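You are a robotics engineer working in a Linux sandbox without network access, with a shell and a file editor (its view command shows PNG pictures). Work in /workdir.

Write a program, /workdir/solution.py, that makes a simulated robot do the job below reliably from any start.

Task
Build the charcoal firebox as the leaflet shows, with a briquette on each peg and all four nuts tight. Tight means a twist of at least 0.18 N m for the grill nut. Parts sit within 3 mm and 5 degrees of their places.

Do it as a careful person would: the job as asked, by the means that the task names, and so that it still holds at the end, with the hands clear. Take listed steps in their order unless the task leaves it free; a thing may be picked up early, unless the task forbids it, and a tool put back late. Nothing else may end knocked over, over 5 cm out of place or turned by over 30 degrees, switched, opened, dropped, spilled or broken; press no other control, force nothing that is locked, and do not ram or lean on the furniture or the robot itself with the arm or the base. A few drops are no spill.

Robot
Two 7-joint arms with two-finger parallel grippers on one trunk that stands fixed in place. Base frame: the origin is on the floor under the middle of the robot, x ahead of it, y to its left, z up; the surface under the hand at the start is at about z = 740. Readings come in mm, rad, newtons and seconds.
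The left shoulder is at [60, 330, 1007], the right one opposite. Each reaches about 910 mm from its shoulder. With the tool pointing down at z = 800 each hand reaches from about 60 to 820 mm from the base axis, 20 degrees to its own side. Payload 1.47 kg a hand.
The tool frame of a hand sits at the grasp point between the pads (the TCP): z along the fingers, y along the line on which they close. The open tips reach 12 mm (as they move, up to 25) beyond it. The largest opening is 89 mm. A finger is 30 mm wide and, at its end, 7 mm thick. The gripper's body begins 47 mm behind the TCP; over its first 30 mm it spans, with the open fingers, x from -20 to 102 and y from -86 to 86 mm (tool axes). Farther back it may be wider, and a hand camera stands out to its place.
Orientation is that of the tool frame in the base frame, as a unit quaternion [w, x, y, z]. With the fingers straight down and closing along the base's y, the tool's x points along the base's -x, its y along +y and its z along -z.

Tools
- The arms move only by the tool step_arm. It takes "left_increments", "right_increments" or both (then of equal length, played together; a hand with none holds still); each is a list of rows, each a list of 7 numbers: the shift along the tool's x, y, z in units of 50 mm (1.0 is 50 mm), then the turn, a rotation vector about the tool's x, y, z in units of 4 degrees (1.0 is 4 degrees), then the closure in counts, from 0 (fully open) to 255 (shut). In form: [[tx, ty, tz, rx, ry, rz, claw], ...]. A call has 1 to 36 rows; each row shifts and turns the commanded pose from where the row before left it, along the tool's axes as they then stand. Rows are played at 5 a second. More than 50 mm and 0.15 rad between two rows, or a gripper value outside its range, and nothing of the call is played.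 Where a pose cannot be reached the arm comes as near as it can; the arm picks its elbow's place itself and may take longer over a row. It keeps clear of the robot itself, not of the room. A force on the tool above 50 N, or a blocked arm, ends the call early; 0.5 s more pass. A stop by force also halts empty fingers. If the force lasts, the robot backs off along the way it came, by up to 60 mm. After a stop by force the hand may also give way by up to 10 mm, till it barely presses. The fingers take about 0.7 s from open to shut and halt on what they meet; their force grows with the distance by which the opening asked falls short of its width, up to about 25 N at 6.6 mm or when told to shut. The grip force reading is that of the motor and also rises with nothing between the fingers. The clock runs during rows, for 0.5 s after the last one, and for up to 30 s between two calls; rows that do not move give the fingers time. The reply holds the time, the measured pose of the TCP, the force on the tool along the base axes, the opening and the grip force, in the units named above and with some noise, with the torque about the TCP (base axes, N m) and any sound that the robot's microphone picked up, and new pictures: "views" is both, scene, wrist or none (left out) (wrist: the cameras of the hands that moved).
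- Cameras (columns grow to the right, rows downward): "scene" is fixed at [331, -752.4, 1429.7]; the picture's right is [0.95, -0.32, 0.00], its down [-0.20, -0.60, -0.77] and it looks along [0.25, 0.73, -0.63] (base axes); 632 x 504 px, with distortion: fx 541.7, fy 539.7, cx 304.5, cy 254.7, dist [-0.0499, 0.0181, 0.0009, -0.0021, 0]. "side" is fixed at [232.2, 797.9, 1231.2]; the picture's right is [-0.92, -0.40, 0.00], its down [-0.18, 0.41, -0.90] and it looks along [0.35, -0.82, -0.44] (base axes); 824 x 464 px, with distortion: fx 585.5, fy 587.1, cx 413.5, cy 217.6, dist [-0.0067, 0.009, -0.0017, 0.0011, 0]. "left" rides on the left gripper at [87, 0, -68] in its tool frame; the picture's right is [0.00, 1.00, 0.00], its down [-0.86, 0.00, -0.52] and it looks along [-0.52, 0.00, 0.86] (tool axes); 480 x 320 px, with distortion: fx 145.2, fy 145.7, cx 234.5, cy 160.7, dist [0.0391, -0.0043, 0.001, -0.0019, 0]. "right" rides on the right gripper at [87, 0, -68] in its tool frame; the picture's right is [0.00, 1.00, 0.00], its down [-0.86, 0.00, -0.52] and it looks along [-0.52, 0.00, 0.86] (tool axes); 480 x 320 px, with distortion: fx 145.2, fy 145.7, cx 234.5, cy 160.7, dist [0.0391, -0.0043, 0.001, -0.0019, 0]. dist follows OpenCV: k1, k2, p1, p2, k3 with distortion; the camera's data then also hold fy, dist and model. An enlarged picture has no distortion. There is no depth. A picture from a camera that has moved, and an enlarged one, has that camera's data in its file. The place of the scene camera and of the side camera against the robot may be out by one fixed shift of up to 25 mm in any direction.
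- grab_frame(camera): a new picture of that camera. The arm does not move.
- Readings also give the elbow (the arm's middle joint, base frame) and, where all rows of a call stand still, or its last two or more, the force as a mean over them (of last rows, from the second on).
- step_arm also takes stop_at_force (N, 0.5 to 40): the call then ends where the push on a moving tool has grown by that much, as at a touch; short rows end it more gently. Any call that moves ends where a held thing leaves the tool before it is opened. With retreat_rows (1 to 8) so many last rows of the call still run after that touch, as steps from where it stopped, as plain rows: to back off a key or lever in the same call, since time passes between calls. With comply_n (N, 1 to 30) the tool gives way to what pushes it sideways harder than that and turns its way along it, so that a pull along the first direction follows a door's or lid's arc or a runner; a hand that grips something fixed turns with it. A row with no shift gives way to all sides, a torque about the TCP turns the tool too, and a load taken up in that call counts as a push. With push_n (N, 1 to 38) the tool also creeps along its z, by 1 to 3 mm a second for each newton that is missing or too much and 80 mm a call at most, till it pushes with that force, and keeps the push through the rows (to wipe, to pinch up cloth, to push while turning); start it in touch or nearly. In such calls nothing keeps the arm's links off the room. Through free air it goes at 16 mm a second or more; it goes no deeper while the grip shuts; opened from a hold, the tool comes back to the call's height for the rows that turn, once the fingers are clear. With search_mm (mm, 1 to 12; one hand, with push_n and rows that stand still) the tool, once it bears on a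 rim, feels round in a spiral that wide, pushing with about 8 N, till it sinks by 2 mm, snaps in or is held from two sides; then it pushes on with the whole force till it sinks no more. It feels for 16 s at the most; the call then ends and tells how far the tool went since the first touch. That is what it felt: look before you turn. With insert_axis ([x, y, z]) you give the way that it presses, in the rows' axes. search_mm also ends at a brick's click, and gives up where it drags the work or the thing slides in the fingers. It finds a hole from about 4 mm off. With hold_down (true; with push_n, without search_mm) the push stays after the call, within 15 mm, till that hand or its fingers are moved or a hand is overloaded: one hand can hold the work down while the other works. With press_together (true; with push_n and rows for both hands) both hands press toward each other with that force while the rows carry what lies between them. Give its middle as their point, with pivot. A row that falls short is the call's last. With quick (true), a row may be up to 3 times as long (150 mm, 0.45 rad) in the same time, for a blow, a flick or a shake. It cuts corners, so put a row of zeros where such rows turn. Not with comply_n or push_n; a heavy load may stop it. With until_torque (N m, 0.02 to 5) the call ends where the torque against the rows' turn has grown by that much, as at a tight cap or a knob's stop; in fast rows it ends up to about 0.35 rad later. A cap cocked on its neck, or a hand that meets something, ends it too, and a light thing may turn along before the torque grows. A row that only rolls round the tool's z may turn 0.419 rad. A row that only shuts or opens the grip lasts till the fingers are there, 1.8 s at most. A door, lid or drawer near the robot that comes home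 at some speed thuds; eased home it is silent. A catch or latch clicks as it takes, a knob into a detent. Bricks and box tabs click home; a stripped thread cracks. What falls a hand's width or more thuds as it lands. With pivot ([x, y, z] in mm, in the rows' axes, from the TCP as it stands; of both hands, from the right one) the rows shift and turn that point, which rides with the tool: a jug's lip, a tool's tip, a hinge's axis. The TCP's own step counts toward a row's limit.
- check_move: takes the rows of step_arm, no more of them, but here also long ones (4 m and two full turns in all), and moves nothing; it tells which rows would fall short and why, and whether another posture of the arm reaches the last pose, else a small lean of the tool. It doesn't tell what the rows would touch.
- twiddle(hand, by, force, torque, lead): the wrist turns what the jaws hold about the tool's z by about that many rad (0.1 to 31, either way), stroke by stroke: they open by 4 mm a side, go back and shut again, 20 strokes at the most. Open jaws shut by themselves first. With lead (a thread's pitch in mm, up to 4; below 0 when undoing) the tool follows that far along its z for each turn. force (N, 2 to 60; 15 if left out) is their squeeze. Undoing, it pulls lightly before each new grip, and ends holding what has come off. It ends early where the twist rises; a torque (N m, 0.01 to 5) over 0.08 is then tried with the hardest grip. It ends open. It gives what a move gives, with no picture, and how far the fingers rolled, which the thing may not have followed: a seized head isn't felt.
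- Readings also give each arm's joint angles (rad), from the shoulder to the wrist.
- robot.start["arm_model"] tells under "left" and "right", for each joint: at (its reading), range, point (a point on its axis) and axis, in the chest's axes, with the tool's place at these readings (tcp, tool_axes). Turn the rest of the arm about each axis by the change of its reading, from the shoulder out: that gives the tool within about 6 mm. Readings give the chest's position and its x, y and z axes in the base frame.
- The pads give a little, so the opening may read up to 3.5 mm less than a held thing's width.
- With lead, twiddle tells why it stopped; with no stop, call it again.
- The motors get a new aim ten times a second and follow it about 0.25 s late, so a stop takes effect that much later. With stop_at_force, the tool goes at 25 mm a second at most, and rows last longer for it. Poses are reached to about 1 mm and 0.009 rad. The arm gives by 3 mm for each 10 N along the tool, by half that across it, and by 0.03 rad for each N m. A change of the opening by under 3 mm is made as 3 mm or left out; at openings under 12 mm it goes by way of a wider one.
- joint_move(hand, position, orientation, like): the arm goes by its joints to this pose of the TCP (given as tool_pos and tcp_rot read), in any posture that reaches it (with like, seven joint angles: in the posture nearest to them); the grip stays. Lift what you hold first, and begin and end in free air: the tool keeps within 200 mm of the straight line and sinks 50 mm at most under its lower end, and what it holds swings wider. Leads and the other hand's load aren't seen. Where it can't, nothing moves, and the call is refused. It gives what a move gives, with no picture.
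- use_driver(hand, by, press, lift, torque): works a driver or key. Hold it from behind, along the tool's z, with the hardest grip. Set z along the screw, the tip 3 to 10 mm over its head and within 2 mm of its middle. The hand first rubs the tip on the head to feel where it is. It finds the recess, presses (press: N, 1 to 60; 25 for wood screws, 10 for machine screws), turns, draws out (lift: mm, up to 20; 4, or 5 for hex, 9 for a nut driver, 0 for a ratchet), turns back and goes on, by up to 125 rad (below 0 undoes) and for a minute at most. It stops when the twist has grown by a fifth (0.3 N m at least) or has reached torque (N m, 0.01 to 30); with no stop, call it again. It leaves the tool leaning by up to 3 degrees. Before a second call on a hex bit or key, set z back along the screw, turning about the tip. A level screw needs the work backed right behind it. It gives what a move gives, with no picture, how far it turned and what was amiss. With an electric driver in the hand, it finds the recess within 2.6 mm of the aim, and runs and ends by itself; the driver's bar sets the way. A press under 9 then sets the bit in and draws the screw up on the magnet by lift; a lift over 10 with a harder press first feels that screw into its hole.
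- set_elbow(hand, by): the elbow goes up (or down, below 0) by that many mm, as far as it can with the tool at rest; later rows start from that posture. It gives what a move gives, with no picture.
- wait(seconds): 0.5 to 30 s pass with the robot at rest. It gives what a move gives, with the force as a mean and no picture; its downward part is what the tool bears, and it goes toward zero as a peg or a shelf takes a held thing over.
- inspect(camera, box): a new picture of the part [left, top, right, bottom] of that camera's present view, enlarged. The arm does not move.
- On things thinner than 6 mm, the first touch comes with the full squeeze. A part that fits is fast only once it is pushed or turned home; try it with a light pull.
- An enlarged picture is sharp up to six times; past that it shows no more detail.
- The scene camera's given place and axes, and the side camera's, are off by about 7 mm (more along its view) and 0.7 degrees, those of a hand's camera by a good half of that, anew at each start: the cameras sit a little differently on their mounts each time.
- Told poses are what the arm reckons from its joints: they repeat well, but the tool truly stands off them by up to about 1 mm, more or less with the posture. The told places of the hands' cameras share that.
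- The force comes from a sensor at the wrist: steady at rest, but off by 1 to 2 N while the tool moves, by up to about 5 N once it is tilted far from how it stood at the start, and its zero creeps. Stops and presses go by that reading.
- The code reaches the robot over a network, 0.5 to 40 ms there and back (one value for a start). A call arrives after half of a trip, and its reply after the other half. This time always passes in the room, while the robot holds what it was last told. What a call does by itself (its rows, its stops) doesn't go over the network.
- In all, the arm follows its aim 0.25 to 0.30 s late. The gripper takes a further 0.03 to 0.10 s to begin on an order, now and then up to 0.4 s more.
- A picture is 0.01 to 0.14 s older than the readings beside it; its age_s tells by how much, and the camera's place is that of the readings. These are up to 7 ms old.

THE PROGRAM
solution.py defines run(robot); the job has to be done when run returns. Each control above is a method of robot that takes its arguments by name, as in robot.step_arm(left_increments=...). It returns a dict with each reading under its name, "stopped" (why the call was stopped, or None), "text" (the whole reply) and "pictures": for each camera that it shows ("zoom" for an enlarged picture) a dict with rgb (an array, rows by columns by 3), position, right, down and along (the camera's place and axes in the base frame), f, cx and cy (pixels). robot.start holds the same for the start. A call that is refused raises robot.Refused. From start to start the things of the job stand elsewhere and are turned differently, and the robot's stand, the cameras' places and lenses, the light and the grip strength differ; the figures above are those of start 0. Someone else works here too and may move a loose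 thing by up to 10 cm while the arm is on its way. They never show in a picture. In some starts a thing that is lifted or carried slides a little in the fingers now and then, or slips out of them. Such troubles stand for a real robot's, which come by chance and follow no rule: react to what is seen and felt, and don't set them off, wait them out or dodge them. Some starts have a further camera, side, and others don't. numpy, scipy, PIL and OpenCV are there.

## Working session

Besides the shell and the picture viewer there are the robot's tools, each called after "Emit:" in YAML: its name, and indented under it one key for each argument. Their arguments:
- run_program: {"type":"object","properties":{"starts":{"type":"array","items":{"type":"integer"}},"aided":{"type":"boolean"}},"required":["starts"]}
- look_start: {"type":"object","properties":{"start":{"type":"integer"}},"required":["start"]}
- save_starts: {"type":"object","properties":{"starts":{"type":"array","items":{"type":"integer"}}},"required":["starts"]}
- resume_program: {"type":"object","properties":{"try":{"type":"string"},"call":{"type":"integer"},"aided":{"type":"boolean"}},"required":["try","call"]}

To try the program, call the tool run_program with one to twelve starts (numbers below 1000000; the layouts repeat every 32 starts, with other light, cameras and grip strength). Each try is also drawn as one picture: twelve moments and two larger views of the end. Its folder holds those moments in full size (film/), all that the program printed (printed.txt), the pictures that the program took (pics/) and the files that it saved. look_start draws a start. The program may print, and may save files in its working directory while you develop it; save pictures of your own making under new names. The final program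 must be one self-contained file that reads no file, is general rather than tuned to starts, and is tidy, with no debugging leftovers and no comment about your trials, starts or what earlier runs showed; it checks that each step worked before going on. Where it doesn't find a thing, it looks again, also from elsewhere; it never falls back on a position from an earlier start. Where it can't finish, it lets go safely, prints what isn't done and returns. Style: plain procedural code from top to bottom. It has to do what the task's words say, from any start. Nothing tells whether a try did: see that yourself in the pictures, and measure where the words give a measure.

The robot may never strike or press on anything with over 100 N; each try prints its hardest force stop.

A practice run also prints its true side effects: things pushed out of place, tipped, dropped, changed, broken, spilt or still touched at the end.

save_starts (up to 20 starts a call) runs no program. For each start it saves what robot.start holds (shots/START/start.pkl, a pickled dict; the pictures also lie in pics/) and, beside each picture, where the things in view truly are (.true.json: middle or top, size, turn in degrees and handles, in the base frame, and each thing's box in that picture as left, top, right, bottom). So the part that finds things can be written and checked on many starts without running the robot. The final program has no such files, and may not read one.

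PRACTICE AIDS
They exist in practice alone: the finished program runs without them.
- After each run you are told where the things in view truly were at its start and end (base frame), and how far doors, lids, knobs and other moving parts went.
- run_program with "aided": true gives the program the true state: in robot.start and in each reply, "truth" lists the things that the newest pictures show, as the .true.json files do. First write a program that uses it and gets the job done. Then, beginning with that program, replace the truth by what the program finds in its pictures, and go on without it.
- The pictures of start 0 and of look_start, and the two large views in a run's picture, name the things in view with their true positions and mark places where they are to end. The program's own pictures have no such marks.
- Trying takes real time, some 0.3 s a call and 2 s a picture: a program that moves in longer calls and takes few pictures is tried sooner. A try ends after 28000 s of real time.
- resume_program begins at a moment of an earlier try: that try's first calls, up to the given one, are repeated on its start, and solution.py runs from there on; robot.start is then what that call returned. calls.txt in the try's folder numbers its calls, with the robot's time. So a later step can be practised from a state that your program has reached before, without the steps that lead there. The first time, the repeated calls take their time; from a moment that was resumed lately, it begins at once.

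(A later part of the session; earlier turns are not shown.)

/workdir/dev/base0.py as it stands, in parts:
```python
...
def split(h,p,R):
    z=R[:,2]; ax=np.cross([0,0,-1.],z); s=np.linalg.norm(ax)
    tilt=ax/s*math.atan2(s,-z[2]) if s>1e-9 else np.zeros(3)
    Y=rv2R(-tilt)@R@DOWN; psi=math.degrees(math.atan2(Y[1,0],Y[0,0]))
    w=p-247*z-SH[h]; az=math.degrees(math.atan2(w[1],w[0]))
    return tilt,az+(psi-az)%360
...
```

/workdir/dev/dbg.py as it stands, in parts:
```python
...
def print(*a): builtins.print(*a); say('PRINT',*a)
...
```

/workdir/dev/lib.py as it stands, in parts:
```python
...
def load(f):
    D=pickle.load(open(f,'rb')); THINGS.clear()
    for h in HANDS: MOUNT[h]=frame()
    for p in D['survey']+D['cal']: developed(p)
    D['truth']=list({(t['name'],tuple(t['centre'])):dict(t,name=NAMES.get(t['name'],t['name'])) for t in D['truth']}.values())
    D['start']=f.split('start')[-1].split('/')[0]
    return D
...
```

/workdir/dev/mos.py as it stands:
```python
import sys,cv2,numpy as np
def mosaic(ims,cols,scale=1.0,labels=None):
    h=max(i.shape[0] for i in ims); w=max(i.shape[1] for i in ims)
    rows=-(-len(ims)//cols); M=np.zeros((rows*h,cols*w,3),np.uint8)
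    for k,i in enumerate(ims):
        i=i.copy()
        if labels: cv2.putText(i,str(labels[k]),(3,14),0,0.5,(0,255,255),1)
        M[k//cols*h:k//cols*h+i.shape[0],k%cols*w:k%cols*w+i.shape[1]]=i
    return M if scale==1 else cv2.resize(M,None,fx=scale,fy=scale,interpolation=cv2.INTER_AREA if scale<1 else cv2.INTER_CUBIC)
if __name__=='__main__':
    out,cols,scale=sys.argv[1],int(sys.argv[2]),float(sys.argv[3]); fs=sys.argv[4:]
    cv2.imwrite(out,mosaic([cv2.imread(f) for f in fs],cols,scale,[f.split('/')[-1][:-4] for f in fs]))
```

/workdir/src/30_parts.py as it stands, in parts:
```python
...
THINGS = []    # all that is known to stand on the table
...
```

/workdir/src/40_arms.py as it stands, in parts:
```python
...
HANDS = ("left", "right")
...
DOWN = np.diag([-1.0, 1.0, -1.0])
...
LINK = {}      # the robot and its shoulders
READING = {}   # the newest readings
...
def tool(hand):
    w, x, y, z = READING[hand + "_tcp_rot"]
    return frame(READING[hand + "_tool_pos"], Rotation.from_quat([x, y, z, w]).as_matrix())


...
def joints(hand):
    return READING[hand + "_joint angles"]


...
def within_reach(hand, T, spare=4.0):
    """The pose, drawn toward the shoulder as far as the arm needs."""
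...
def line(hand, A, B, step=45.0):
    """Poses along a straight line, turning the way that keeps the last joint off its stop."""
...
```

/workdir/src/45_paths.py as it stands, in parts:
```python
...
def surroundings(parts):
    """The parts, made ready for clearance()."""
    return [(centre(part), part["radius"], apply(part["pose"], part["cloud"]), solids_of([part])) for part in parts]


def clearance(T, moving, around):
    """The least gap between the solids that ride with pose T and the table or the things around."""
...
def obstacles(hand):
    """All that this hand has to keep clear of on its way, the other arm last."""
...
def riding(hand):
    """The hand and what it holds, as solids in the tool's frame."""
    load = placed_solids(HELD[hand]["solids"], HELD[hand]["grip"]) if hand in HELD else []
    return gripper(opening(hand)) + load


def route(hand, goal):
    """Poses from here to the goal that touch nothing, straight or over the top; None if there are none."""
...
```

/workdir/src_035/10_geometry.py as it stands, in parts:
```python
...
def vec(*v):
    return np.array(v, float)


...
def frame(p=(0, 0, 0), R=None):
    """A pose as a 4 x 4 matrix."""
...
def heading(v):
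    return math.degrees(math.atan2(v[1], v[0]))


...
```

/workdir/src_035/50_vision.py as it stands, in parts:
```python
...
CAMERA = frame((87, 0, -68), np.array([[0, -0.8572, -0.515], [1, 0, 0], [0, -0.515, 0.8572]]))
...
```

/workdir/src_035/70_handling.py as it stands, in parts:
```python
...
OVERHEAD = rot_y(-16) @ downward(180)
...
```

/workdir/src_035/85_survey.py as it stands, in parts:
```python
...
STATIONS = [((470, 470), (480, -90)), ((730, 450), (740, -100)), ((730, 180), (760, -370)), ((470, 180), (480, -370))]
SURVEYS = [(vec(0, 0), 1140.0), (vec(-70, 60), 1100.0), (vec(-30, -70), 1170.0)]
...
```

```bash
cd /workdir; cat src/85*.py; cat dev/dbg.py; cat dev/lib.py
```

```text
# ---------------------------------------------------------------- the job

STATIONS = [((470, 470), (480, -90)), ((730, 450), (740, -100)), ((730, 180), (760, -370)), ((470, 180), (480, -370))]
SURVEYS = [(vec(0, 0), 1140.0), (vec(-70, 60), 1100.0), (vec(-30, -70), 1170.0)]
HANDY = 525.0   # with the hearth so far ahead, a hand that points straight down reaches all of it
HOOK_OPENING, HOOK_GAP = 60.0, 7.0


def survey(aside, height):
    """Pictures of the whole table."""
    return [picture for spots in STATIONS for picture in look_down(dict(zip(HANDS, aside + spots)), height)]


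def calibrate(overview):
    """Finds how the cameras sit on the hands, from the hearth seen at three turns of each wrist."""
    base, pictures = hearth(), []
    base["pose"] = facing_robot(base)
    for hand, side in zip(HANDS, (1, -1)):
        for azimuth, slant, yaw in ((90, 28, 90), (180, 10, 180), (180, 35, 270)):
            pictures += views_of(hand, base, [direction(azimuth * side, slant)], 300, frame(R=downward(yaw * side)))
    fit([base], [ON_LEVEL], pictures, (16, 12, 8, 6, 4, 2.5, 1.5, 1), mounts=True)
    fit([base], [ON_LEVEL], pictures + overview, (3, 2, 1.5, 1, 1), mounts=True)
    say("calibrate", [round(support(base, [p]), 2) for p in pictures], fmt(base["pose"]), [fmt(m) for m in MOUNT.values()])
    return pictures


def take_stock(aside, height):
    """Looks the table over and finds what stands on it."""
    THINGS.clear()
    MOUNT.update({hand: frame() for hand in HANDS})
    overview = survey(aside, height)
    find_table(overview)
    find_clutter(overview)
    if not find("hearth", overview, at_once=1):
        raise Trouble("the hearth is not to be seen")
    close_ups = calibrate(overview)
    if min(support(hearth(), [picture]) for picture in close_ups) < 0.3:
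        raise Trouble("the close pictures of the hearth do not agree")
    find_rack(overview)
    for name in ("post", "front panel", "side panel"):
        find_in_slots(name, overview)
    find_board(overview)
    if not named("rack") or not named("grill"):
        raise Trouble("the rack and the grill are not both to be seen")
    fixed = named("hearth") + named("rack") + named("board")
    fit(fixed, [ON_LEVEL] * len(fixed), close_ups + overview, (3, 2, 1.5, 1, 1), mounts=True)
    for name in MOVABLE:
        find_parts(name, overview)


def look_everywhere(name, last_seen=()):
    """Looks the whole table over again, from one set of places after another, till a loose part of this kind shows."""
    for manner in SURVEYS:
        pictures = survey(*manner)
        say("look everywhere", name); keep("everywhere", pictures, name, last_seen)
        find_firebox(pictures)
        for board in named("rack") + named("board"):
            find_again_with_load(board, pictures)
        for part in loose(*MOVABLE):
            views = best_pictures(centre(part), pictures)
            if views and not refit(part, views):
                forget(part)
        for other in {name, *MOVABLE}:
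            find_parts(other, pictures, last_seen if other == name else ())
        if loose(name):
            return


def find_again(part):
    """Looks for a part around the spot where it was last, and then all over the table."""
    name, spot = part["name"], centre(part)
    hand = "left" if spot[1] > 40 else "right"
    make_room(hand, spot)
    pictures = [p for aside in ((-70, 50), (-10, -50), (50, 40)) for p in look_down({hand: spot[:2] + aside}, 1070.0)]
    say("look around", name, spot); keep("around", pictures, name, [spot])
    for board in named("rack") + named("board"):
        if np.linalg.norm(centre(board) - spot) < board["radius"]:
            find_again_with_load(board, pictures)
    if not find_parts(name, pictures, [spot]):
        look_everywhere(name, [spot])


def rise():
    """Lifts the hands straight up out of their work."""
    for hand in HANDS:
        if clearance(tool(hand), riding(hand), surroundings(without(THINGS, HELD.get(hand)))) < 15:
            feel(hand, within_reach(hand, shifted(tool(hand), HOVER * UP)), 5.0, 18)


def attempt(step, *arguments):
    """Does a step; after trouble it frees the hands and finds what was lost. Returns whether the step went well."""
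    lost = []
    for mishaps in range(6):
        try:
            if not mishaps:
                step(*arguments)
                return True
            rise()
            for hand in list(HELD):
                (put_back if mishaps < 4 else lay_down)(hand)
            while lost:
                find_again(lost.pop())
            return False
        except Lost as loss:
            print(f"Looking again, as {loss.args[0]}.")
            forget(loss.args[1])
            lost.append(loss.args[1])
        except Trouble as trouble:
            print(f"Trying again, as {trouble}.")
    return False


def move(part, goals):
    """One pick and place that brings the part to one of the goals, or to a stop on the way there."""
    plan = next_move(part, goals)
    hand = plan["hand"] if plan else "left" if centre(part)[1] > 0 else "right"
    pictures = examine(hand, part, plan["start"] @ plan["way"]["taking"] if plan else None)
    plan = next_move(part, goals, [hand])
    if not plan:
        raise Trouble(f"no hand gets at the {part['name']}")
    say("plan", part["name"], plan["hand"], round(plan["cost"], 1), plan["opening"], fmt(plan["start"] @ plan["way"]["taking"] @ frame(R=DOWN)), plan["goal"]["base"]["name"], fmt(plan["goal"]["pose"] @ plan["way"]["holding"] @ frame(R=DOWN)))
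    try:
        take(part, plan, pictures)
        deliver(plan["hand"], plan["goal"])
    except Trouble as trouble:
        if not isinstance(trouble, Lost):
            SETBACKS.append((plan["hand"], plan["way"]))
        raise


def standing_in(zone, parts):
    return [part for part in parts if distances(apply(part["pose"], part["cloud"]), zone["solids"]).min() < 0]


def zone_around(points, margin):
    """The space over these points and so far around them."""
    rim = cv2.convexHull((points[:, None, :2] + polygon(margin, 8)).reshape(-1, 2).astype(np.float32))[:, 0]
    return {"pose": frame(), **kind(prism(rim.astype(float), TABLE - 10, TABLE + 100, ""), spacing=50.0)}


def clear_away(zone, names):
    """Sets a loose part of these kinds that lies in the zone down elsewhere; returns whether there was one."""
    blocking = standing_in(zone, loose(*names))
    for part in blocking[:1]:
        move(part, [o for _, options in stopovers(part, [zone]) for o in options if o["base"] is TABLE_TOP])
    return bool(blocking)


def free_pull():
    """The longest useful shift of the hearth toward the robot that leaves the boards and the cloth alone, or None."""
    outline, fixed = corners(hearth()), named("rack") + named("board") + named("cloth")
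    for pull, aside in itertools.product(np.arange(centre(hearth())[0] - HANDY, 40, -10), (0, 12, -12, 24, -24)):
        shift = vec(-pull, aside, 0)
        if not standing_in(zone_around(np.r_[outline + 0.1 * shift, outline + shift], 5.0), fixed):
            return shift
    return None


def best_hook(shift):
    """The hand, and its pose on the hearth, to pull the hearth by its far edge with both fingers; or None."""
    base, touch, choices = hearth(), vec(-16, 0, tip_reach(HOOK_OPENING) - 18), []
    around = surroundings(without(THINGS, base))
    for hand, lean, aside in itertools.product(HANDS, range(0, 41, 8), (0, -12, 12)):
        R = rot_x(lean) @ downward(-90)
        hook = frame(vec(aside, 75 + HOOK_GAP, 26) - R @ touch, R)
        T = base["pose"] @ hook
        room = min(clearance(shifted(T, height * UP), gripper(HOOK_OPENING), around) for height in (0, HOVER))
        cost = strain(hand, T, HOVER + 20) + strain(hand, shifted(T, shift), HOVER) + abs(aside) / 4 + 2 * max(0.0, 7 - room)
        say("hook", hand, lean, aside, round(room, 1), round(cost, 1)) if not aside else None
        if room > 1 and cost < math.inf:
            choices.append((cost, hand, hook))
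    return min(choices, key=lambda choice: choice[0])[1:] if choices else None


def draw_hearth_near():
    """Slides a hearth that stands too far off toward the robot; returns whether there was anything to do."""
    base, shift = hearth(), free_pull()
    choice = None if shift is None else best_hook(shift)
    if choice is None:
        return False
    if clear_away(zone_around(np.r_[corners(base), corners(base) + shift], 20.0), MOVABLE):
        return True
    hand, hook = choice
    make_room(hand, centre(base), centre(base) + shift)
    set_opening(hand, HOOK_OPENING)
    come_down(hand, shifted(base["pose"] @ hook, HOVER * UP))
    if locate(base, [], [photo_of(hand, corners(base))], hand, 0.42):
        start, behind = base["pose"] @ hook, HOOK_GAP * base["pose"][:3, 1]
        if not feel(hand, start, 3.0, 6):
            feel(hand, shifted(start, shift - behind), 5.0, 25)
            say("drawn", force(hand), shift, (tool(hand) - start)[:3, 3])
            feel(hand, shifted(tool(hand), behind), 3.0, 10)
            base["pose"] = shifted(base["pose"], (tool(hand) - start)[:3, 3] * (1, 1, 0))
            follow_hearth()
        back_off(hand, HOVER)
    find_firebox_again(hand)
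    return True


def part_at(name, place):
    """The part that is built in at this place, or None."""
    return next((part for part in built() if part["name"] == name
                 and np.allclose(*[apply(T, part["middle"]) for T in (part["place"], place)])), None)


def steps_left():
    parts = [part_at(name, place) for name, place in STEPS]
    return [step for step, part in zip(STEPS, parts) if not part or part["name"] == "nut" and "tight" not in part]


def advance(name, place):
    """Does the next thing that this step needs."""
    if part_at(name, place):
        tighten(part_at(name, place))
        return
    for part in loose(name):
        if misfit(part, hearth()["pose"] @ place)[0] < 10:
            hand = "left" if centre(part)[1] > 0 else "right"
            if not check_seat(hand, part, hearth(), place, side_views(hand, part)):
                move(part, options_at(part, hearth(), place, ENTRY[name] + APPROACH))
            return
    if not loose(name):
        look_everywhere(name)
        return
    if name == "slide" and any(clear_away(zone_around(corners(stand), 18.0), ("briquette", "nut"))
                               for stand in named("slide's stand")):
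        return
    parts = sorted(loose(name), key=lambda part: centre(part)[0])
    goals = options_at(parts[0], hearth(), place, ENTRY[name] + APPROACH)
    move(next((part for part in parts if next_move(part, goals)), parts[0]), goals)


def do_step(name, place):
    """Works at one step of the leaflet, afresh after each mishap; returns whether it got done."""
    SETBACKS.clear()
    for _ in range(6):
        if free_pull() is not None:
            attempt(draw_hearth_near)
    for tries in range(1, 16):
        attempt(advance, name, place)
        if not steps_left() or steps_left()[0][1] is not place:
            return True
        if tries % 5 == 0:
            attempt(look_everywhere, name)
    return False


def run(robot):
    chest = vec(*robot.start["chest position"])
    LINK.update(robot=robot, left=chest + (60, 330, 0), right=chest + (60, -330, 0), lenses=robot.start["pictures"])
    READING.update(robot.start)
    CLAW.update(left=0.0, right=0.0)
    if any(attempt(take_stock, *manner) for manner in SURVEYS):
        while steps_left() and do_step(*steps_left()[0]):
            pass
    for hand in HANDS:
        attempt(park, hand)
    if steps_left():
        print(f"Not done: {', '.join(name for name, _ in steps_left())}.")
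    else:
        print("The firebox is built and its four nuts are tight.")




import pickle, time, traceback, builtins
np.set_printoptions(precision=2,suppress=True,linewidth=200,legacy='1.25')
COUNT=[0]
_command=command
def command(name,**a):
    COUNT[0]+=1
    r=_command(name,**a)
    if r.get('stopped') and 'as much as was asked' not in r['stopped'] and 'twist' not in r['stopped']: say('STOPPED',name,r['stopped'][:200])
    extra=[l for l in r.get('text','').split('\n') if l and not l.startswith(('t:','left_','right_','chest','stopped','fingers rolled','strokes','left joints allow','right joints allow','stops so far'))] if name!='inspect' else []
    if extra: say('TEXT',' / '.join(extra)[:260])
    return r
def say(*a):
    with open('log.txt','a') as f: builtins.print('%4d %6.1f'%(COUNT[0],READING.get('t',0)),*a,file=f)
def print(*a): builtins.print(*a); say('PRINT',*a)
def fmt(T): return '%s tilt %.1f yaw %.1f'%(np.round(T[:3,3],1),angle_between(T[:3,2],UP),heading((turn(-swing(UP,T[:3,2]))@T[:3,:3])[:,0]))
def show(tag,pictures,parts,skip=()):
    ims=[]; keep=list(THINGS); THINGS[:]=without(THINGS,*skip)
    for p in pictures:
        im=(255*(p['rgb'][...,::-1]/255.)**.6).astype(np.uint8).copy()
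        for part in parts:
            e=visible_edges(part,p,blockers_of(part,p,parts))
            for u in project(p,apply(part['pose'],e[:,:3])):
                cv2.circle(im,tuple(np.round(u*16).astype(int)),9,(0,255,0) if part['colour']=='red' else (0,0,255),-1,cv2.LINE_AA,4)
        ims.append(im)
    THINGS[:]=keep
    cv2.imwrite('v%04d_%s.jpg'%(COUNT[0],tag),np.hstack(ims),[1,88])
_IDS={id(v):(n,k) for n,m in KINDS.items() for k,v in m.items() if k in ('edges','solids','corners','cloud','shape','alike') and type(v) is not tuple or k=='shape'}
class _P(pickle.Pickler):
    def persistent_id(self,o): return _IDS.get(id(o))
class _U(pickle.Unpickler):
    def persistent_load(self,i): return KINDS[i[0]][i[1]]
def slim(o):
    if isinstance(o,dict) and 'rgb' in o: return {k:v for k,v in o.items() if k not in ('soft','maps','colours')}
    if isinstance(o,(list,tuple)): return type(o)(slim(v) for v in o)
    if isinstance(o,dict) and "pose" not in o: return {k:slim(v) for k,v in o.items()}
    return o
def save(path,a=()):
    _P(open(path,'wb')).dump(dict(args=slim(a),THINGS=THINGS,HELD=HELD,MOUNT=MOUNT,READING=READING,WOOD=WOOD,CLAW=CLAW,ON_TABLE=ON_TABLE,count=COUNT[0],lenses={h:{q:LINK['lenses'][h][q] for q in ('f','cx','cy')} for h in HANDS}))
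def dump(tag): save('state_%04d.pkl'%COUNT[0]); say('STATE',tag)
def keep(tag,*a): save('case_%04d_%s.pkl'%(COUNT[0],tag),a)
def restore(path):
    D=_U(open(path,'rb')).load()
    for t in D['THINGS']:
        if t['name'] in KINDS: t.update(KINDS[t['name']])
    THINGS[:]=D['THINGS']; MOUNT.update(D['MOUNT']); CLAW.update(D['CLAW']); HELD.update(D['HELD']); WOOD.update(D['WOOD']); ON_TABLE[:]=D['ON_TABLE']; COUNT[0]=D['count']
    LINK['lenses']=D.get('lenses',{h:{'f':145.2,'cx':234.5,'cy':160.7} for h in HANDS})
def recorded(f):
    def g(*a,**k):
        keep(f.__name__,*a); return f(*a,**k)
    return g
for _n in ('locate','check_grip','refit','find_table','calibrate'): globals()[_n]=recorded(globals()[_n])
_take_stock,_do_step,_run,_advance,_draw=take_stock,do_step,run,advance,draw_hearth_near
class Enough(Exception): pass
def take_stock(*a):
    if RESUME: restore(RESUME)
    else:
        _take_stock(*a); dump('stock'); say('THINGS',[(t['name'],np.round(centre(t)).astype(int).tolist()) for t in THINGS])
def do_step(name,place):
    if len(STEPS)-len(steps_left())>=LAST: raise Enough()
    say('STEP',len(STEPS)-len(steps_left()),name)
    return _do_step(name,place)
def advance(name,place):
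    dump('advance '+name); return _advance(name,place)
def draw_hearth_near():
    dump('draw'); return _draw()
import glob
def run(robot):
    robot.start.setdefault('pictures',{})
    try: _run(robot)
    except Enough: pass
    except Exception:
        say(traceback.format_exc()); keep('crash'); builtins.print(traceback.format_exc()[-300:])
import sys,glob,pickle,json,time
sys.path.insert(0,'/workdir/dev')
from mos import mosaic
for _f in sorted(glob.glob("/workdir/src/*.py")): exec(compile(open(_f).read(),_f,'exec'))
np.set_printoptions(precision=2,suppress=True,linewidth=170)
def bright(rgb,g=0.6): return (255*(rgb[...,::-1]/255.)**g).astype(np.uint8)
def overlay(picture,parts,scale=1.0,label=None):
    im=cv2.resize(bright(picture['rgb']),None,fx=scale,fy=scale,interpolation=cv2.INTER_CUBIC)
    for part in parts:
        if not len(part['edges']): continue
        e=visible_edges(part,picture,blockers_of(part,picture,parts))
        for u in project(picture,apply(part['pose'],e[:,:3])):
            cv2.circle(im,tuple(np.round(((u+.5)*scale-.5)*16).astype(int)),9,(0,255,0) if part['colour']=='red' else (0,0,255),-1,cv2.LINE_AA,4)
    if label: cv2.putText(im,label,(3,14),0,0.45,(0,255,255),1)
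    return im
SHOWN=[]
def say(*a): print(*a)
def show(ims,cols=3,out='/workdir/pics/a.png',skip=()):
    if isinstance(ims,str):
        keep=list(THINGS); THINGS[:]=without(THINGS,*skip); SHOWN.extend(overlay(p,out,label=ims) for p in cols); THINGS[:]=keep
    else: cv2.imwrite(out,mosaic(ims,cols))
def fmt(T): return '%s tilt %.1f yaw %.1f'%(np.round(T[:3,3],1),angle_between(T[:3,2],UP),heading((turn(-swing(UP,T[:3,2]))@T[:3,:3])[:,0]))
LINK.update(left=vec(60,330,1007),right=vec(60,-330,1007))
NAMES={'cast iron hearth':'hearth','corner post':'post','draft slide':'slide','fire grate':'grate','hex briquette':'briquette'}
def surveys(): return sorted(glob.glob('/workdir/runs/009_*/survey.pkl')+glob.glob('/workdir/runs/010_*/survey.pkl'))
def load(f):
    D=pickle.load(open(f,'rb')); THINGS.clear()
    for h in HANDS: MOUNT[h]=frame()
    for p in D['survey']+D['cal']: developed(p)
    D['truth']=list({(t['name'],tuple(t['centre'])):dict(t,name=NAMES.get(t['name'],t['name'])) for t in D['truth']}.values())
    D['start']=f.split('start')[-1].split('/')[0]
    return D
def truthcal(D):
    H=[t for t in D['truth'] if t['name']=='hearth'][0]
    h=thing('hearth',frame((*H['centre'][:2],740),rot_z(H['yaw'])))
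    for p in D['cal']+D['survey']: p['shift']=np.zeros(3)
    fit([h],[doubt((30,30,.5),(.1,.1,10))],D['cal'],(16,12,8,6,4,2.5,1.5,1,1),mounts=True)
    return h,H
def ortho(pics,z=748,step=2.0,box=(230,1000,-620,760)):
    x,y=np.meshgrid(np.arange(box[1],box[0],-step),np.arange(box[3],box[2],-step),indexing='ij')
    P=np.stack([x,y,np.full_like(x,z)],-1); best=np.full(x.shape,1e9); out=np.zeros(x.shape+(3,),np.uint8)
    for p in pics:
        uv=project(p,P).astype(np.float32); d=np.linalg.norm(P[...,:2]-camera(p)[:2,3],axis=2); ok=inside(p,uv)&(d<best)
        out[ok]=cv2.remap(bright(p['rgb']),uv,None,cv2.INTER_LINEAR)[ok]; best[ok]=d[ok]
    return out
class _U(pickle.Unpickler):
    def persistent_load(self,i): return KINDS[i[0]][i[1]]
def keep(*a): pass
def case(f):
    D=_U(open(glob.glob(f if f[0] in './' else '/workdir/runs/'+f)[0],'rb')).load(); ON_TABLE[:]=D.get('ON_TABLE',True); THINGS[:]=D['THINGS']; HELD.clear(); HELD.update(D['HELD']); MOUNT.update(D['MOUNT']); READING.clear(); READING.update(D['READING']); WOOD.update(D['WOOD']); CLAW.update(D['CLAW']); LINK['lenses']=D['lenses']
    for t in THINGS:
        if t['name'] in KINDS: t.update(KINDS[t['name']])
    for a in D['args']:
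        if isinstance(a,list):
            for p in a:
                if isinstance(p,dict) and 'rgb' in p: developed(p)
    return D['args']
```

```bash
cd /workdir; cat dev/ed.py dev/lg.sh; ls runs | tail -20; nproc
```

```text
import re
def sub(f,a,b):
    f=_f(f); s=open(f).read(); assert s.count(a)==1,(f,a,s.count(a)); open(f,'w').write(s.replace(a,b))
def _f(f):
    import glob; return glob.glob('/workdir/src/%s*'%f)[0]
def func(f,name,new):
    f=_f(f); s=open(f).read(); m=re.search(r'^def %s\(.*?(?=^\S|\Z)'%name,s,re.S|re.M); assert m,(f,name)
    open(f,'w').write(s[:m.start()]+(new.strip('\n')+'\n\n\n' if new else '')+s[m.end():])
#!/bin/sh
# lg.sh RUN_START [from] [to] [exclude]  (RUN_START like 030_start97 or 030*97)
grep -v "adjust\|feel .* None\|refine\|STATE\|THINGS${4:+\\|$4}" /workdir/runs/$1*/log.txt | awk -v a=${2:-0} -v b=${3:-99999} '!($1+0>0) || ($1>=a && $1<=b)' | sed 's/stopped in row.*tool got/STOP/; s/array//g; s/np.float64//g; s/  */ /g' | cut -c1-${W:-190} | head -${N:-60}
031_start98
032_start98
033_start98
034_start104
034_start105
034_start106
034_start107
034_start108
034_start109
034_start110
034_start111
035_start112
035_start113
035_start114
035_start115
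035_start116
035_start117
035_start118
035_start119
036_start113
2
```

View /workdir/start0/pics/000_scene.png

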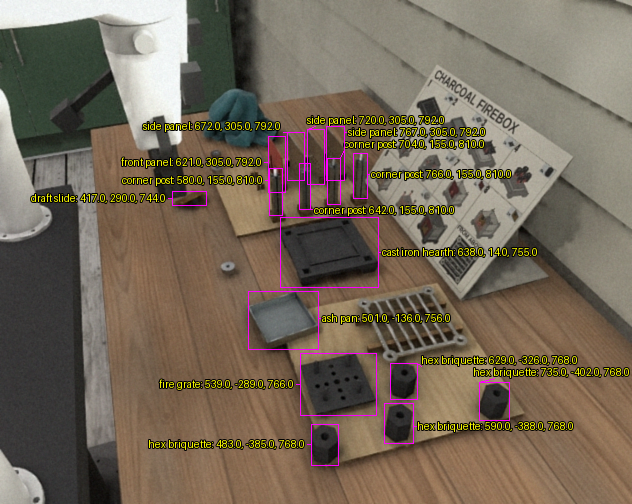

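```bash
cd /workdir; N=14 dev/lg.sh 035_start113; ls runs/035_start113 | head -20; head -12 runs/035_start113/calls.txt | cut -c1-200; grep -c . runs/035_start11*/printed.txt; for r in runs/035_start11[3-68] runs/034*; do echo $r; cut -c1-110 $r/printed.txt | sort | uniq -c | head -8; done
```

```text
 1 1.1 TEXT right hand out of reach, approached as far as the arm can: row 1
 1 1.1 elbow right [1.115, -0.401, -0.653, 2.227, -0.253, 1.25, -2.557]
 1 1.1 PRINT Trying again, as a hand has no free way.
 1 1.1 PRINT Trying again, as a hand has no free way.
 13 13.6 find hearth 0.52 0.99 [624.2 -46.1 740.1] tilt 0.0 yaw 10.6
 20 26.5 TEXT left hand out of reach, approached as far as the arm can: row 1
 20 26.5 elbow left [1.299, 0.454, -0.323, 1.787, -0.794, 0.927, 2.717]
 22 33.6 off goal right [ 624.2 -202.3 910.5] tilt 44.0 yaw -90.0 [ 626.4 -204.4 911.5] tilt 43.7 yaw -90.1 [0.269, 0.475, -0.379, 1.728, 1.004, 1.264, -2.122]
 27 41.4 calibrate [0.68, 0.66, 0.68, 0.62, 0.61, 0.6] [624.3 -45.8 739.9] tilt 0.0 yaw -79.3 ['[ 3.2 -1.4 6.9] tilt 0.4 yaw -0.1', '[ 0.2 -2.2 3.3] tilt 0.3 yaw -0.2']
 27 41.4 near rack 0.59 [646. 226.3 739.7] tilt 0.0 yaw -87.8
 27 41.4 near post 0.61 [595. 119.2 749.6] tilt 0.2 yaw -87.6
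 27 41.4 near post 0.64 [657. 121.7 749.7] tilt 0.1 yaw -87.9
 27 41.4 near post 0.66 [719.2 124.1 749.7] tilt 0.1 yaw -87.7
 27 41.4 near post 0.59 [780.7 126.7 749.7] tilt 0.3 yaw -87.8
calls.txt
case_0013_calibrate.pkl
case_0013_find_table.pkl
case_0033_refit.pkl
case_0045_check_grip.pkl
case_0048_check_grip.pkl
case_0059_locate.pkl
case_0068_firebox.pkl
case_0072_locate.pkl
case_0081_firebox.pkl
case_0085_refit.pkl
case_0098_check_grip.pkl
case_0103_check_grip.pkl
case_0103_locate.pkl
case_0112_locate.pkl
case_0116_refit.pkl
case_0128_check_grip.pkl
case_0134_check_grip.pkl
case_0134_locate.pkl
case_0142_locate.pkl
1 1.1 s set_elbow
2 6.8 s step_arm
3 6.8 s inspect
4 6.9 s inspect
5 9.0 s step_arm
6 9.1 s inspect
7 9.1 s inspect
8 11.3 s step_arm
9 11.3 s inspect
10 11.4 s inspect
11 13.6 s step_arm
12 13.6 s inspect
runs/035_start112/printed.txt:19
runs/035_start113/printed.txt:3
runs/035_start114/printed.txt:1
runs/035_start115/printed.txt:1
runs/035_start116/printed.txt:1
runs/035_start117/printed.txt:48
runs/035_start118/printed.txt:4
runs/035_start119/printed.txt:22
runs/035_start113
      1 The firebox is built and its four nuts are tight.
      2 Trying again, as a hand has no free way.
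runs/035_start114
      1 The firebox is built and its four nuts are tight.
runs/035_start115
      1 The firebox is built and its four nuts are tight.
runs/035_start116
      1 The firebox is built and its four nuts are tight.
runs/035_start118
      1 Looking again, as the briquette slipped out of the fingers.
      1 Looking again, as the nut slipped out of the fingers.
      1 The firebox is built and its four nuts are tight.
      1 Trying again, as a hand has no free way.
runs/034_start104
     15 Looking again, as the nut is not where it was.
      1 Not done: nut, nut, nut, nut.
runs/034_start105
     15 Looking again, as the nut is not where it was.
      1 Not done: nut, nut, nut, nut.
runs/034_start106
     13 Looking again, as the nut is not where it was.
      1 The firebox is built and its four nuts are tight.
runs/034_start107
      4 Looking again, as the briquette is not where it was.
     20 Looking again, as the nut is not where it was.
      5 Looking again, as the slide is not where it was.
      1 Looking again, as the slide slipped out of the fingers.
      1 Not done: nut, nut, nut.
      1 Trying again, as the slide would not go in.
runs/034_start108
      1 Looking again, as the briquette is not under the hand.
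     10 Looking again, as the briquette is not where it was.
     21 Looking again, as the nut is not where it was.
      1 Looking again, as the slide is not where it was.
      1 Not done: nut, nut, nut.
runs/034_start109
      2 Looking again, as the ash pan is not where it was.
      1 Looking again, as the briquette is not under the hand.
      1 Looking again, as the briquette is not where it was.
     15 Looking again, as the nut is not where it was.
      1 Not done: nut, nut, nut, nut.
runs/034_start110
      1 Looking again, as the front panel is not where it was.
      1 Looking again, as the grate is not where it was.
     15 Looking again, as the nut is not where it was.
      1 Looking again, as the slide is not where it was.
      1 Not done: nut, nut, nut, nut.
runs/034_start111
      1 Looking again, as the briquette is not where it was.
      1 Looking again, as the front panel is not where it was.
     12 Looking again, as the slide is not where it was.
      1 Not done: slide, grill, nut, nut, nut, nut.
      1 Trying again, as a call was refused: it found no way there; nothing moved.
```

```bash
cd /workdir; ls shots | tr '\n' ' '; cat > dev/e9.py <<'E'
from lib import *
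import os
for d in sorted(glob.glob('/workdir/shots/*'),key=lambda d:int(d.split('/')[-1])):
    S=pickle.load(open(d+'/start.pkl','rb')); READING.clear(); READING.update(S); THINGS.clear()
    out=[]
    for aside,height in SURVEYS:
        goals={hand: within_reach(hand, frame(vec(*spot, height) - OVERHEAD @ CAMERA[:3, 3], OVERHEAD), 15) for hand, spot in zip(HANDS,aside+STATIONS[0])}
        out.append([route(h,g) is not None for h,g in goals.items()])
    print(d.split('/')[-1],np.round(tool('left')[:3,3]),np.round(tool('right')[:3,3]),round(heading((tool('left')[:3,:3]@DOWN)[:,0])),round(heading((tool('right')[:3,:3]@DOWN)[:,0])),np.array(out).astype(int).tolist())
E
cd dev && python e9.py
```

```text
0 1 10 11 12 13 14 15 16 17 18 19 2 20 21 22 23 24 25 26 27 28 29 3 30 31 4 5 6 7 8 9 0 [ 418.  199. 1034.] [ 360. -154. 1086.] 0 0 [[1, 1], [1, 1], [1, 1]]
1 [ 305.  646. 1081.] [ 384.  -76. 1064.] 0 0 [[1, 1], [1, 1], [1, 1]]
2 [ 427.  178. 1071.] [ 433. -164. 1054.] 0 0 [[1, 1], [1, 1], [1, 1]]
3 [ 384.  259. 1078.] [ 375. -114. 1093.] 0 0 [[1, 1], [1, 1], [1, 1]]
4 [ 438.  151. 1063.] [ 428. -174. 1020.] 0 0 [[1, 1], [1, 1], [1, 1]]
5 [ 414.  209. 1052.] [ 451. -102.  991.] 0 0 [[1, 1], [1, 1], [1, 1]]
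6 [ 332.  624. 1059.] [ 443. -135. 1049.] 0 0 [[1, 1], [1, 1], [1, 1]]
7 [ 465.  651. 1010.] [ 396. -239. 1102.] 0 0 [[1, 1], [1, 1], [1, 1]]
8 [ 304.  647. 1006.] [ 454.  -92. 1044.] 0 0 [[1, 1], [1, 1], [1, 1]]
9 [ 478.  633. 1002.] [ 419. -198. 1021.] 0 0 [[1, 1], [1, 1], [1, 1]]
10 [ 348.  608. 1065.] [ 434. -158. 1035.] 0 0 [[1, 1], [1, 1], [1, 1]]
11 [ 369.  281. 1086.] [ 455.  -88. 1031.] 0 0 [[1, 1], [1, 1], [1, 1]]
12 [ 439.  227. 1092.] [ 426. -184. 1075.] 0 0 [[1, 1], [1, 1], [1, 1]]
13 [ 385.  257. 1077.] [ 439. -148. 1023.] 0 0 [[1, 1], [1, 1], [1, 1]]
14 [ 435.  158. 1069.] [ 364. -144. 1100.] 0 0 [[1, 1], [1, 1], [1, 1]]
15 [ 350.  606. 1074.] [ 416. -203. 1060.] 0 0 [[1, 1], [1, 1], [1, 1]]
16 [ 377.  575. 1097.] [ 358. -161. 1088.] 0 0 [[1, 1], [1, 1], [1, 1]]
17 [ 442.  136. 1026.] [ 410. -214. 1027.] 0 0 [[1, 1], [1, 1], [1, 1]]
18 [475. 245. 992.] [ 427. -177. 1024.] 0 0 [[1, 1], [1, 1], [1, 1]]
19 [ 296.  653. 1101.] [ 387.  -57. 1050.] 0 0 [[1, 1], [1, 1], [1, 1]]
20 [ 472.  641. 1008.] [ 401. -232. 1067.] 0 0 [[1, 1], [1, 1], [1, 1]]
21 [ 462.  302. 1009.] [ 441. -140. 1058.] 0 0 [[1, 1], [1, 1], [1, 1]]
22 [ 448.  331. 1038.] [ 482. -111.  993.] 0 0 [[1, 1], [1, 1], [1, 1]]
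23 [ 353.  602. 1037.] [ 433. -164. 1002.] 0 0 [[1, 1], [1, 1], [1, 1]]
24 [ 426.  275. 1020.] [ 383.  -84. 1074.] 0 0 [[1, 1], [1, 1], [1, 1]]
25 [ 465.  263. 1001.] [ 383.  -83. 1091.] 0 0 [[1, 1], [1, 1], [1, 1]]
26 [ 420.  335. 1022.] [ 384.  -79. 1100.] 0 0 [[1, 1], [1, 1], [1, 1]]
27 [ 466.  649. 1015.] [ 422. -191. 1059.] 0 0 [[1, 1], [1, 1], [1, 1]]
28 [ 348.  608. 1020.] [ 434. -160. 1020.] 0 0 [[1, 1], [1, 1], [1, 1]]
29 [ 386.  256. 1071.] [ 440. -142. 1052.] 0 0 [[1, 1], [1, 1], [1, 1]]
30 [493. 204. 995.] [ 367. -135. 1078.] 0 0 [[1, 1], [1, 1], [1, 1]]
31 [448. 290. 994.] [ 365. -142. 1098.] 0 0 [[1, 1], [1, 1], [1, 1]]
```

Emit:
save_starts:
  starts: [113]

```text
shots/113: start.pkl, pics/000_scene.true.json, pics/000_right.true.json, pics/000_left.true.json, pics/000_side.true.json
```

```bash
cd /workdir; cat > dev/e9.py <<'E'
from lib import *
S=pickle.load(open('/workdir/shots/113/start.pkl','rb')); READING.update(S)
chest=vec(*S['chest position']); LINK.update(left=chest+(60,330,0),right=chest+(60,-330,0))
print(tool('left')[:3,3],tool('right')[:3,3],S['left_elbow'],S['right_elbow'],joints('left'),joints('right'))
for aside,height in SURVEYS:
    goals={hand: within_reach(hand, frame(vec(*spot, height) - OVERHEAD @ CAMERA[:3, 3], OVERHEAD), 15) for hand, spot in zip(HANDS,aside+STATIONS[0])}
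    for h,g in goals.items():
        moving,around=riding(h),surroundings(obstacles(h))
        print(h,route(h,g) is not None,g[:3,3],round(clearance(g,moving,around[-2:]),1),round(clearance(tool(h),moving,around),1),min(clearance(T,moving,around) for T in line(h,tool(h),g,20)))
E
cd dev && python e9.py
```

```text
[ 384.1   78.4 1065.3] [ 420.1 -194.9 1009.3] [48.2, 342.0, 1304.1] [80.9, -452.9, 1277.0] [0.695, -0.232, -0.03, 2.004, -0.007, 1.372, -2.473] [1.407, -0.525, -0.871, 2.217, -0.408, 1.306, -2.419]
left True [ 405.11  470.   1050.65] 30.0 30.0 30.0
right False [ 415.11  -90.   1050.65] -16.2 30.0 -16.191211488046292
left True [ 335.11  530.   1010.65] 30.0 30.0 30.0
right False [ 345.11  -30.   1010.65] -3.0 30.0 -19.990191914852062
left True [ 375.11  400.   1080.65] 30.0 30.0 30.0
right True [ 385.11 -160.   1080.65] 30.0 30.0 30.0
```

```bash
cd /workdir; grep -n "no free way" runs/035_start11[789]/log.txt runs/035_start112/log.txt | head -12; grep -B8 -A6 "no free way" runs/035_start118/log.txt | grep -v refine | cut -c1-200
```

```text
runs/035_start117/log.txt:1036: 789 1215.0 PRINT Trying again, as a hand has no free way.
runs/035_start117/log.txt:1039: 792 1217.2 PRINT Trying again, as a hand has no free way.
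runs/035_start117/log.txt:1042: 795 1219.5 PRINT Trying again, as a hand has no free way.
runs/035_start117/log.txt:1045: 798 1221.8 PRINT Trying again, as a hand has no free way.
runs/035_start117/log.txt:1093: 846 1311.3 PRINT Trying again, as a hand has no free way.
runs/035_start117/log.txt:1097: 850 1316.0 PRINT Trying again, as a hand has no free way.
runs/035_start117/log.txt:1100: 853 1318.4 PRINT Trying again, as a hand has no free way.
runs/035_start117/log.txt:1103: 856 1320.7 PRINT Trying again, as a hand has no free way.
runs/035_start117/log.txt:1124: 878 1365.9 PRINT Trying again, as a hand has no free way.
runs/035_start117/log.txt:1128: 882 1370.6 PRINT Trying again, as a hand has no free way.
runs/035_start117/log.txt:1131: 885 1373.0 PRINT Trying again, as a hand has no free way.
runs/035_start117/log.txt:1134: 888 1375.3 PRINT Trying again, as a hand has no free way.
 289  455.7 feel right None [0.1 0.2 0.5] [ 0.7 -0.4  0.8]
 289  455.7 adjust [-0.07 -0.22 -0.48] 0.22 [ 0.02  0.13 -0.28]
 290  457.7 feel right None [ 0.3  0.1 -0.6] [0.8 0.  0.4]
 291  458.9 feel right None [-0.8 -0.2  0.4] [0.8 0.1 0.3]
 292  460.2 shut 32.9 33
 295  463.3 grip [0.6 0.1 0.6] [-0.1 -0.3  0.2] 0.72
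 295  463.3 room 6.4 16
 297  467.2 PRINT Trying again, as a hand has no free way.
 298  467.2 grip [-0.1  0.   0. ] [-0.  -0.1  0.1] 0.68
 300  473.4 feel right None [ 0.3  0.2 -0.6] [ 1.8 -0.8  0.6]
 301  473.4 grip [ 0.2 -0.3  0.3] [-0.2 -0.  -0. ] 0.61
 301  473.4 adjust [ -0.47  -0.67 -14.33] 0.67 [-0.   -0.09 -0.23]
```

```bash
cd /workdir; N=22 dev/lg.sh 035_start118 278 330; sed -n 293,299p runs/035_start118/calls.txt; N=16 dev/lg.sh 035_start117 775 800
```

```text
 280 440.1 build [0.39 0.13] 0.63 [0.55] [0.1 0.1 0.1] []
 280 440.1 there briquette 0.55 0.1
 280 440.1 seat briquette 0.55 0.3 0.5
 280 440.1 STEP 5 briquette
 284 450.0 there briquette 0.65 0.42
 284 450.0 refit briquette [0.65, 0.65, 0.65, 0.65, 0.35] [-0.5 0.2 -0.6] [ 844.5 -295.6 743.6] tilt 18.4 yaw 25.3
 284 450.0 plan briquette right 34.6 47.0 [ 841.6 -303.6 795. ] tilt 25.5 yaw 172.1 hearth [495.7 152.4 835.9] tilt 39.9 yaw 124.6
 288 454.7 last look 0.69 [1. 0.]
 292 460.2 shut 32.9 33
 295 463.3 grip [0.6 0.1 0.6] [-0.1 -0.3 0.2] 0.72
 295 463.3 room 6.4 16
 297 467.2 PRINT Trying again, as a hand has no free way.
 298 467.2 grip [-0.1 0. 0. ] [-0. -0.1 0.1] 0.68
 301 473.4 grip [ 0.2 -0.3 0.3] [-0.2 -0. -0. ] 0.61
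 307 482.0 TEXT right hand out of reach, approached as far as the arm can: row 1
 307 482.0 elbow right [1.991, 0.178, -0.834, 2.813, 0.679, -0.459, -0.038]
 311 490.0 TEXT left hand out of reach, approached as far as the arm can: row 1
 311 490.0 elbow left [0.328, -0.267, 0.881, 2.733, -0.892, 0.503, 1.367]
 313 492.0 there briquette 0.65 0.42
 313 492.0 refit briquette [0.65, 0.65, 0.65, 0.65, 0.64] [ 0.3 0.2 -1. ] [360.3 0.1 738.1] tilt 0.0 yaw -59.9
 313 492.0 plan briquette left 10.6 47.0 [360.3 0.1 783.6] tilt 0.0 yaw 150.1 hearth [505. 138.9 831.8] tilt 0.1 yaw 124.5
 315 495.7 TEXT left hand out of reach, approached as far as the arm can: row 1
293 462.4 s step_arm
294 463.3 s step_arm
295 463.3 s inspect
296 466.3 s step_arm
297 467.2 s step_arm
298 467.2 s inspect
299 472.0 s step_arm
 775 1188.7 there slide 0.72 0.42
 775 1188.7 refit slide [0.72, 0.69, 0.34, 0.3, 0.72] [-5.7 -0.4 0.2] [627.4 431.2 765.5] tilt 89.9 yaw -65.9
 775 1188.7 plan slide left 64.6 78.0 [592.7 415.8 777.5] tilt 0.1 yaw -156.0 table [ 420. -146.7 767.8] tilt 25.0 yaw 90.0
 777 1194.6 TEXT left hand out of reach, approached as far as the arm can: row 1
 777 1194.6 elbow left [-1.229, 0.276, 0.792, 2.803, -0.286, -0.621, -1.503]
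 780 1199.6 last look 0.68 [0.2 0.1]
 784 1205.7 shut 64.1 64
 787 1208.8 grip [0.4 0.1 0.5] [-0.3 -0.5 -0.2] 0.68
 789 1215.0 PRINT Trying again, as a hand has no free way.
 790 1215.0 grip [-0.1 0.1 0. ] [-0.1 -0.1 -0.1] 0.7
 792 1217.2 PRINT Trying again, as a hand has no free way.
 793 1217.2 grip [0. 0. 0.1] [-0.1 0. -0.1] 0.7
 795 1219.5 PRINT Trying again, as a hand has no free way.
 796 1219.5 grip [-0. -0. 0.] [-0. -0. -0.] 0.69
 798 1221.8 PRINT Trying again, as a hand has no free way.
 799 1225.3 feel left STOP [0.1 0.8 8. ] [ 0.3 -0.2 -0.4]
```

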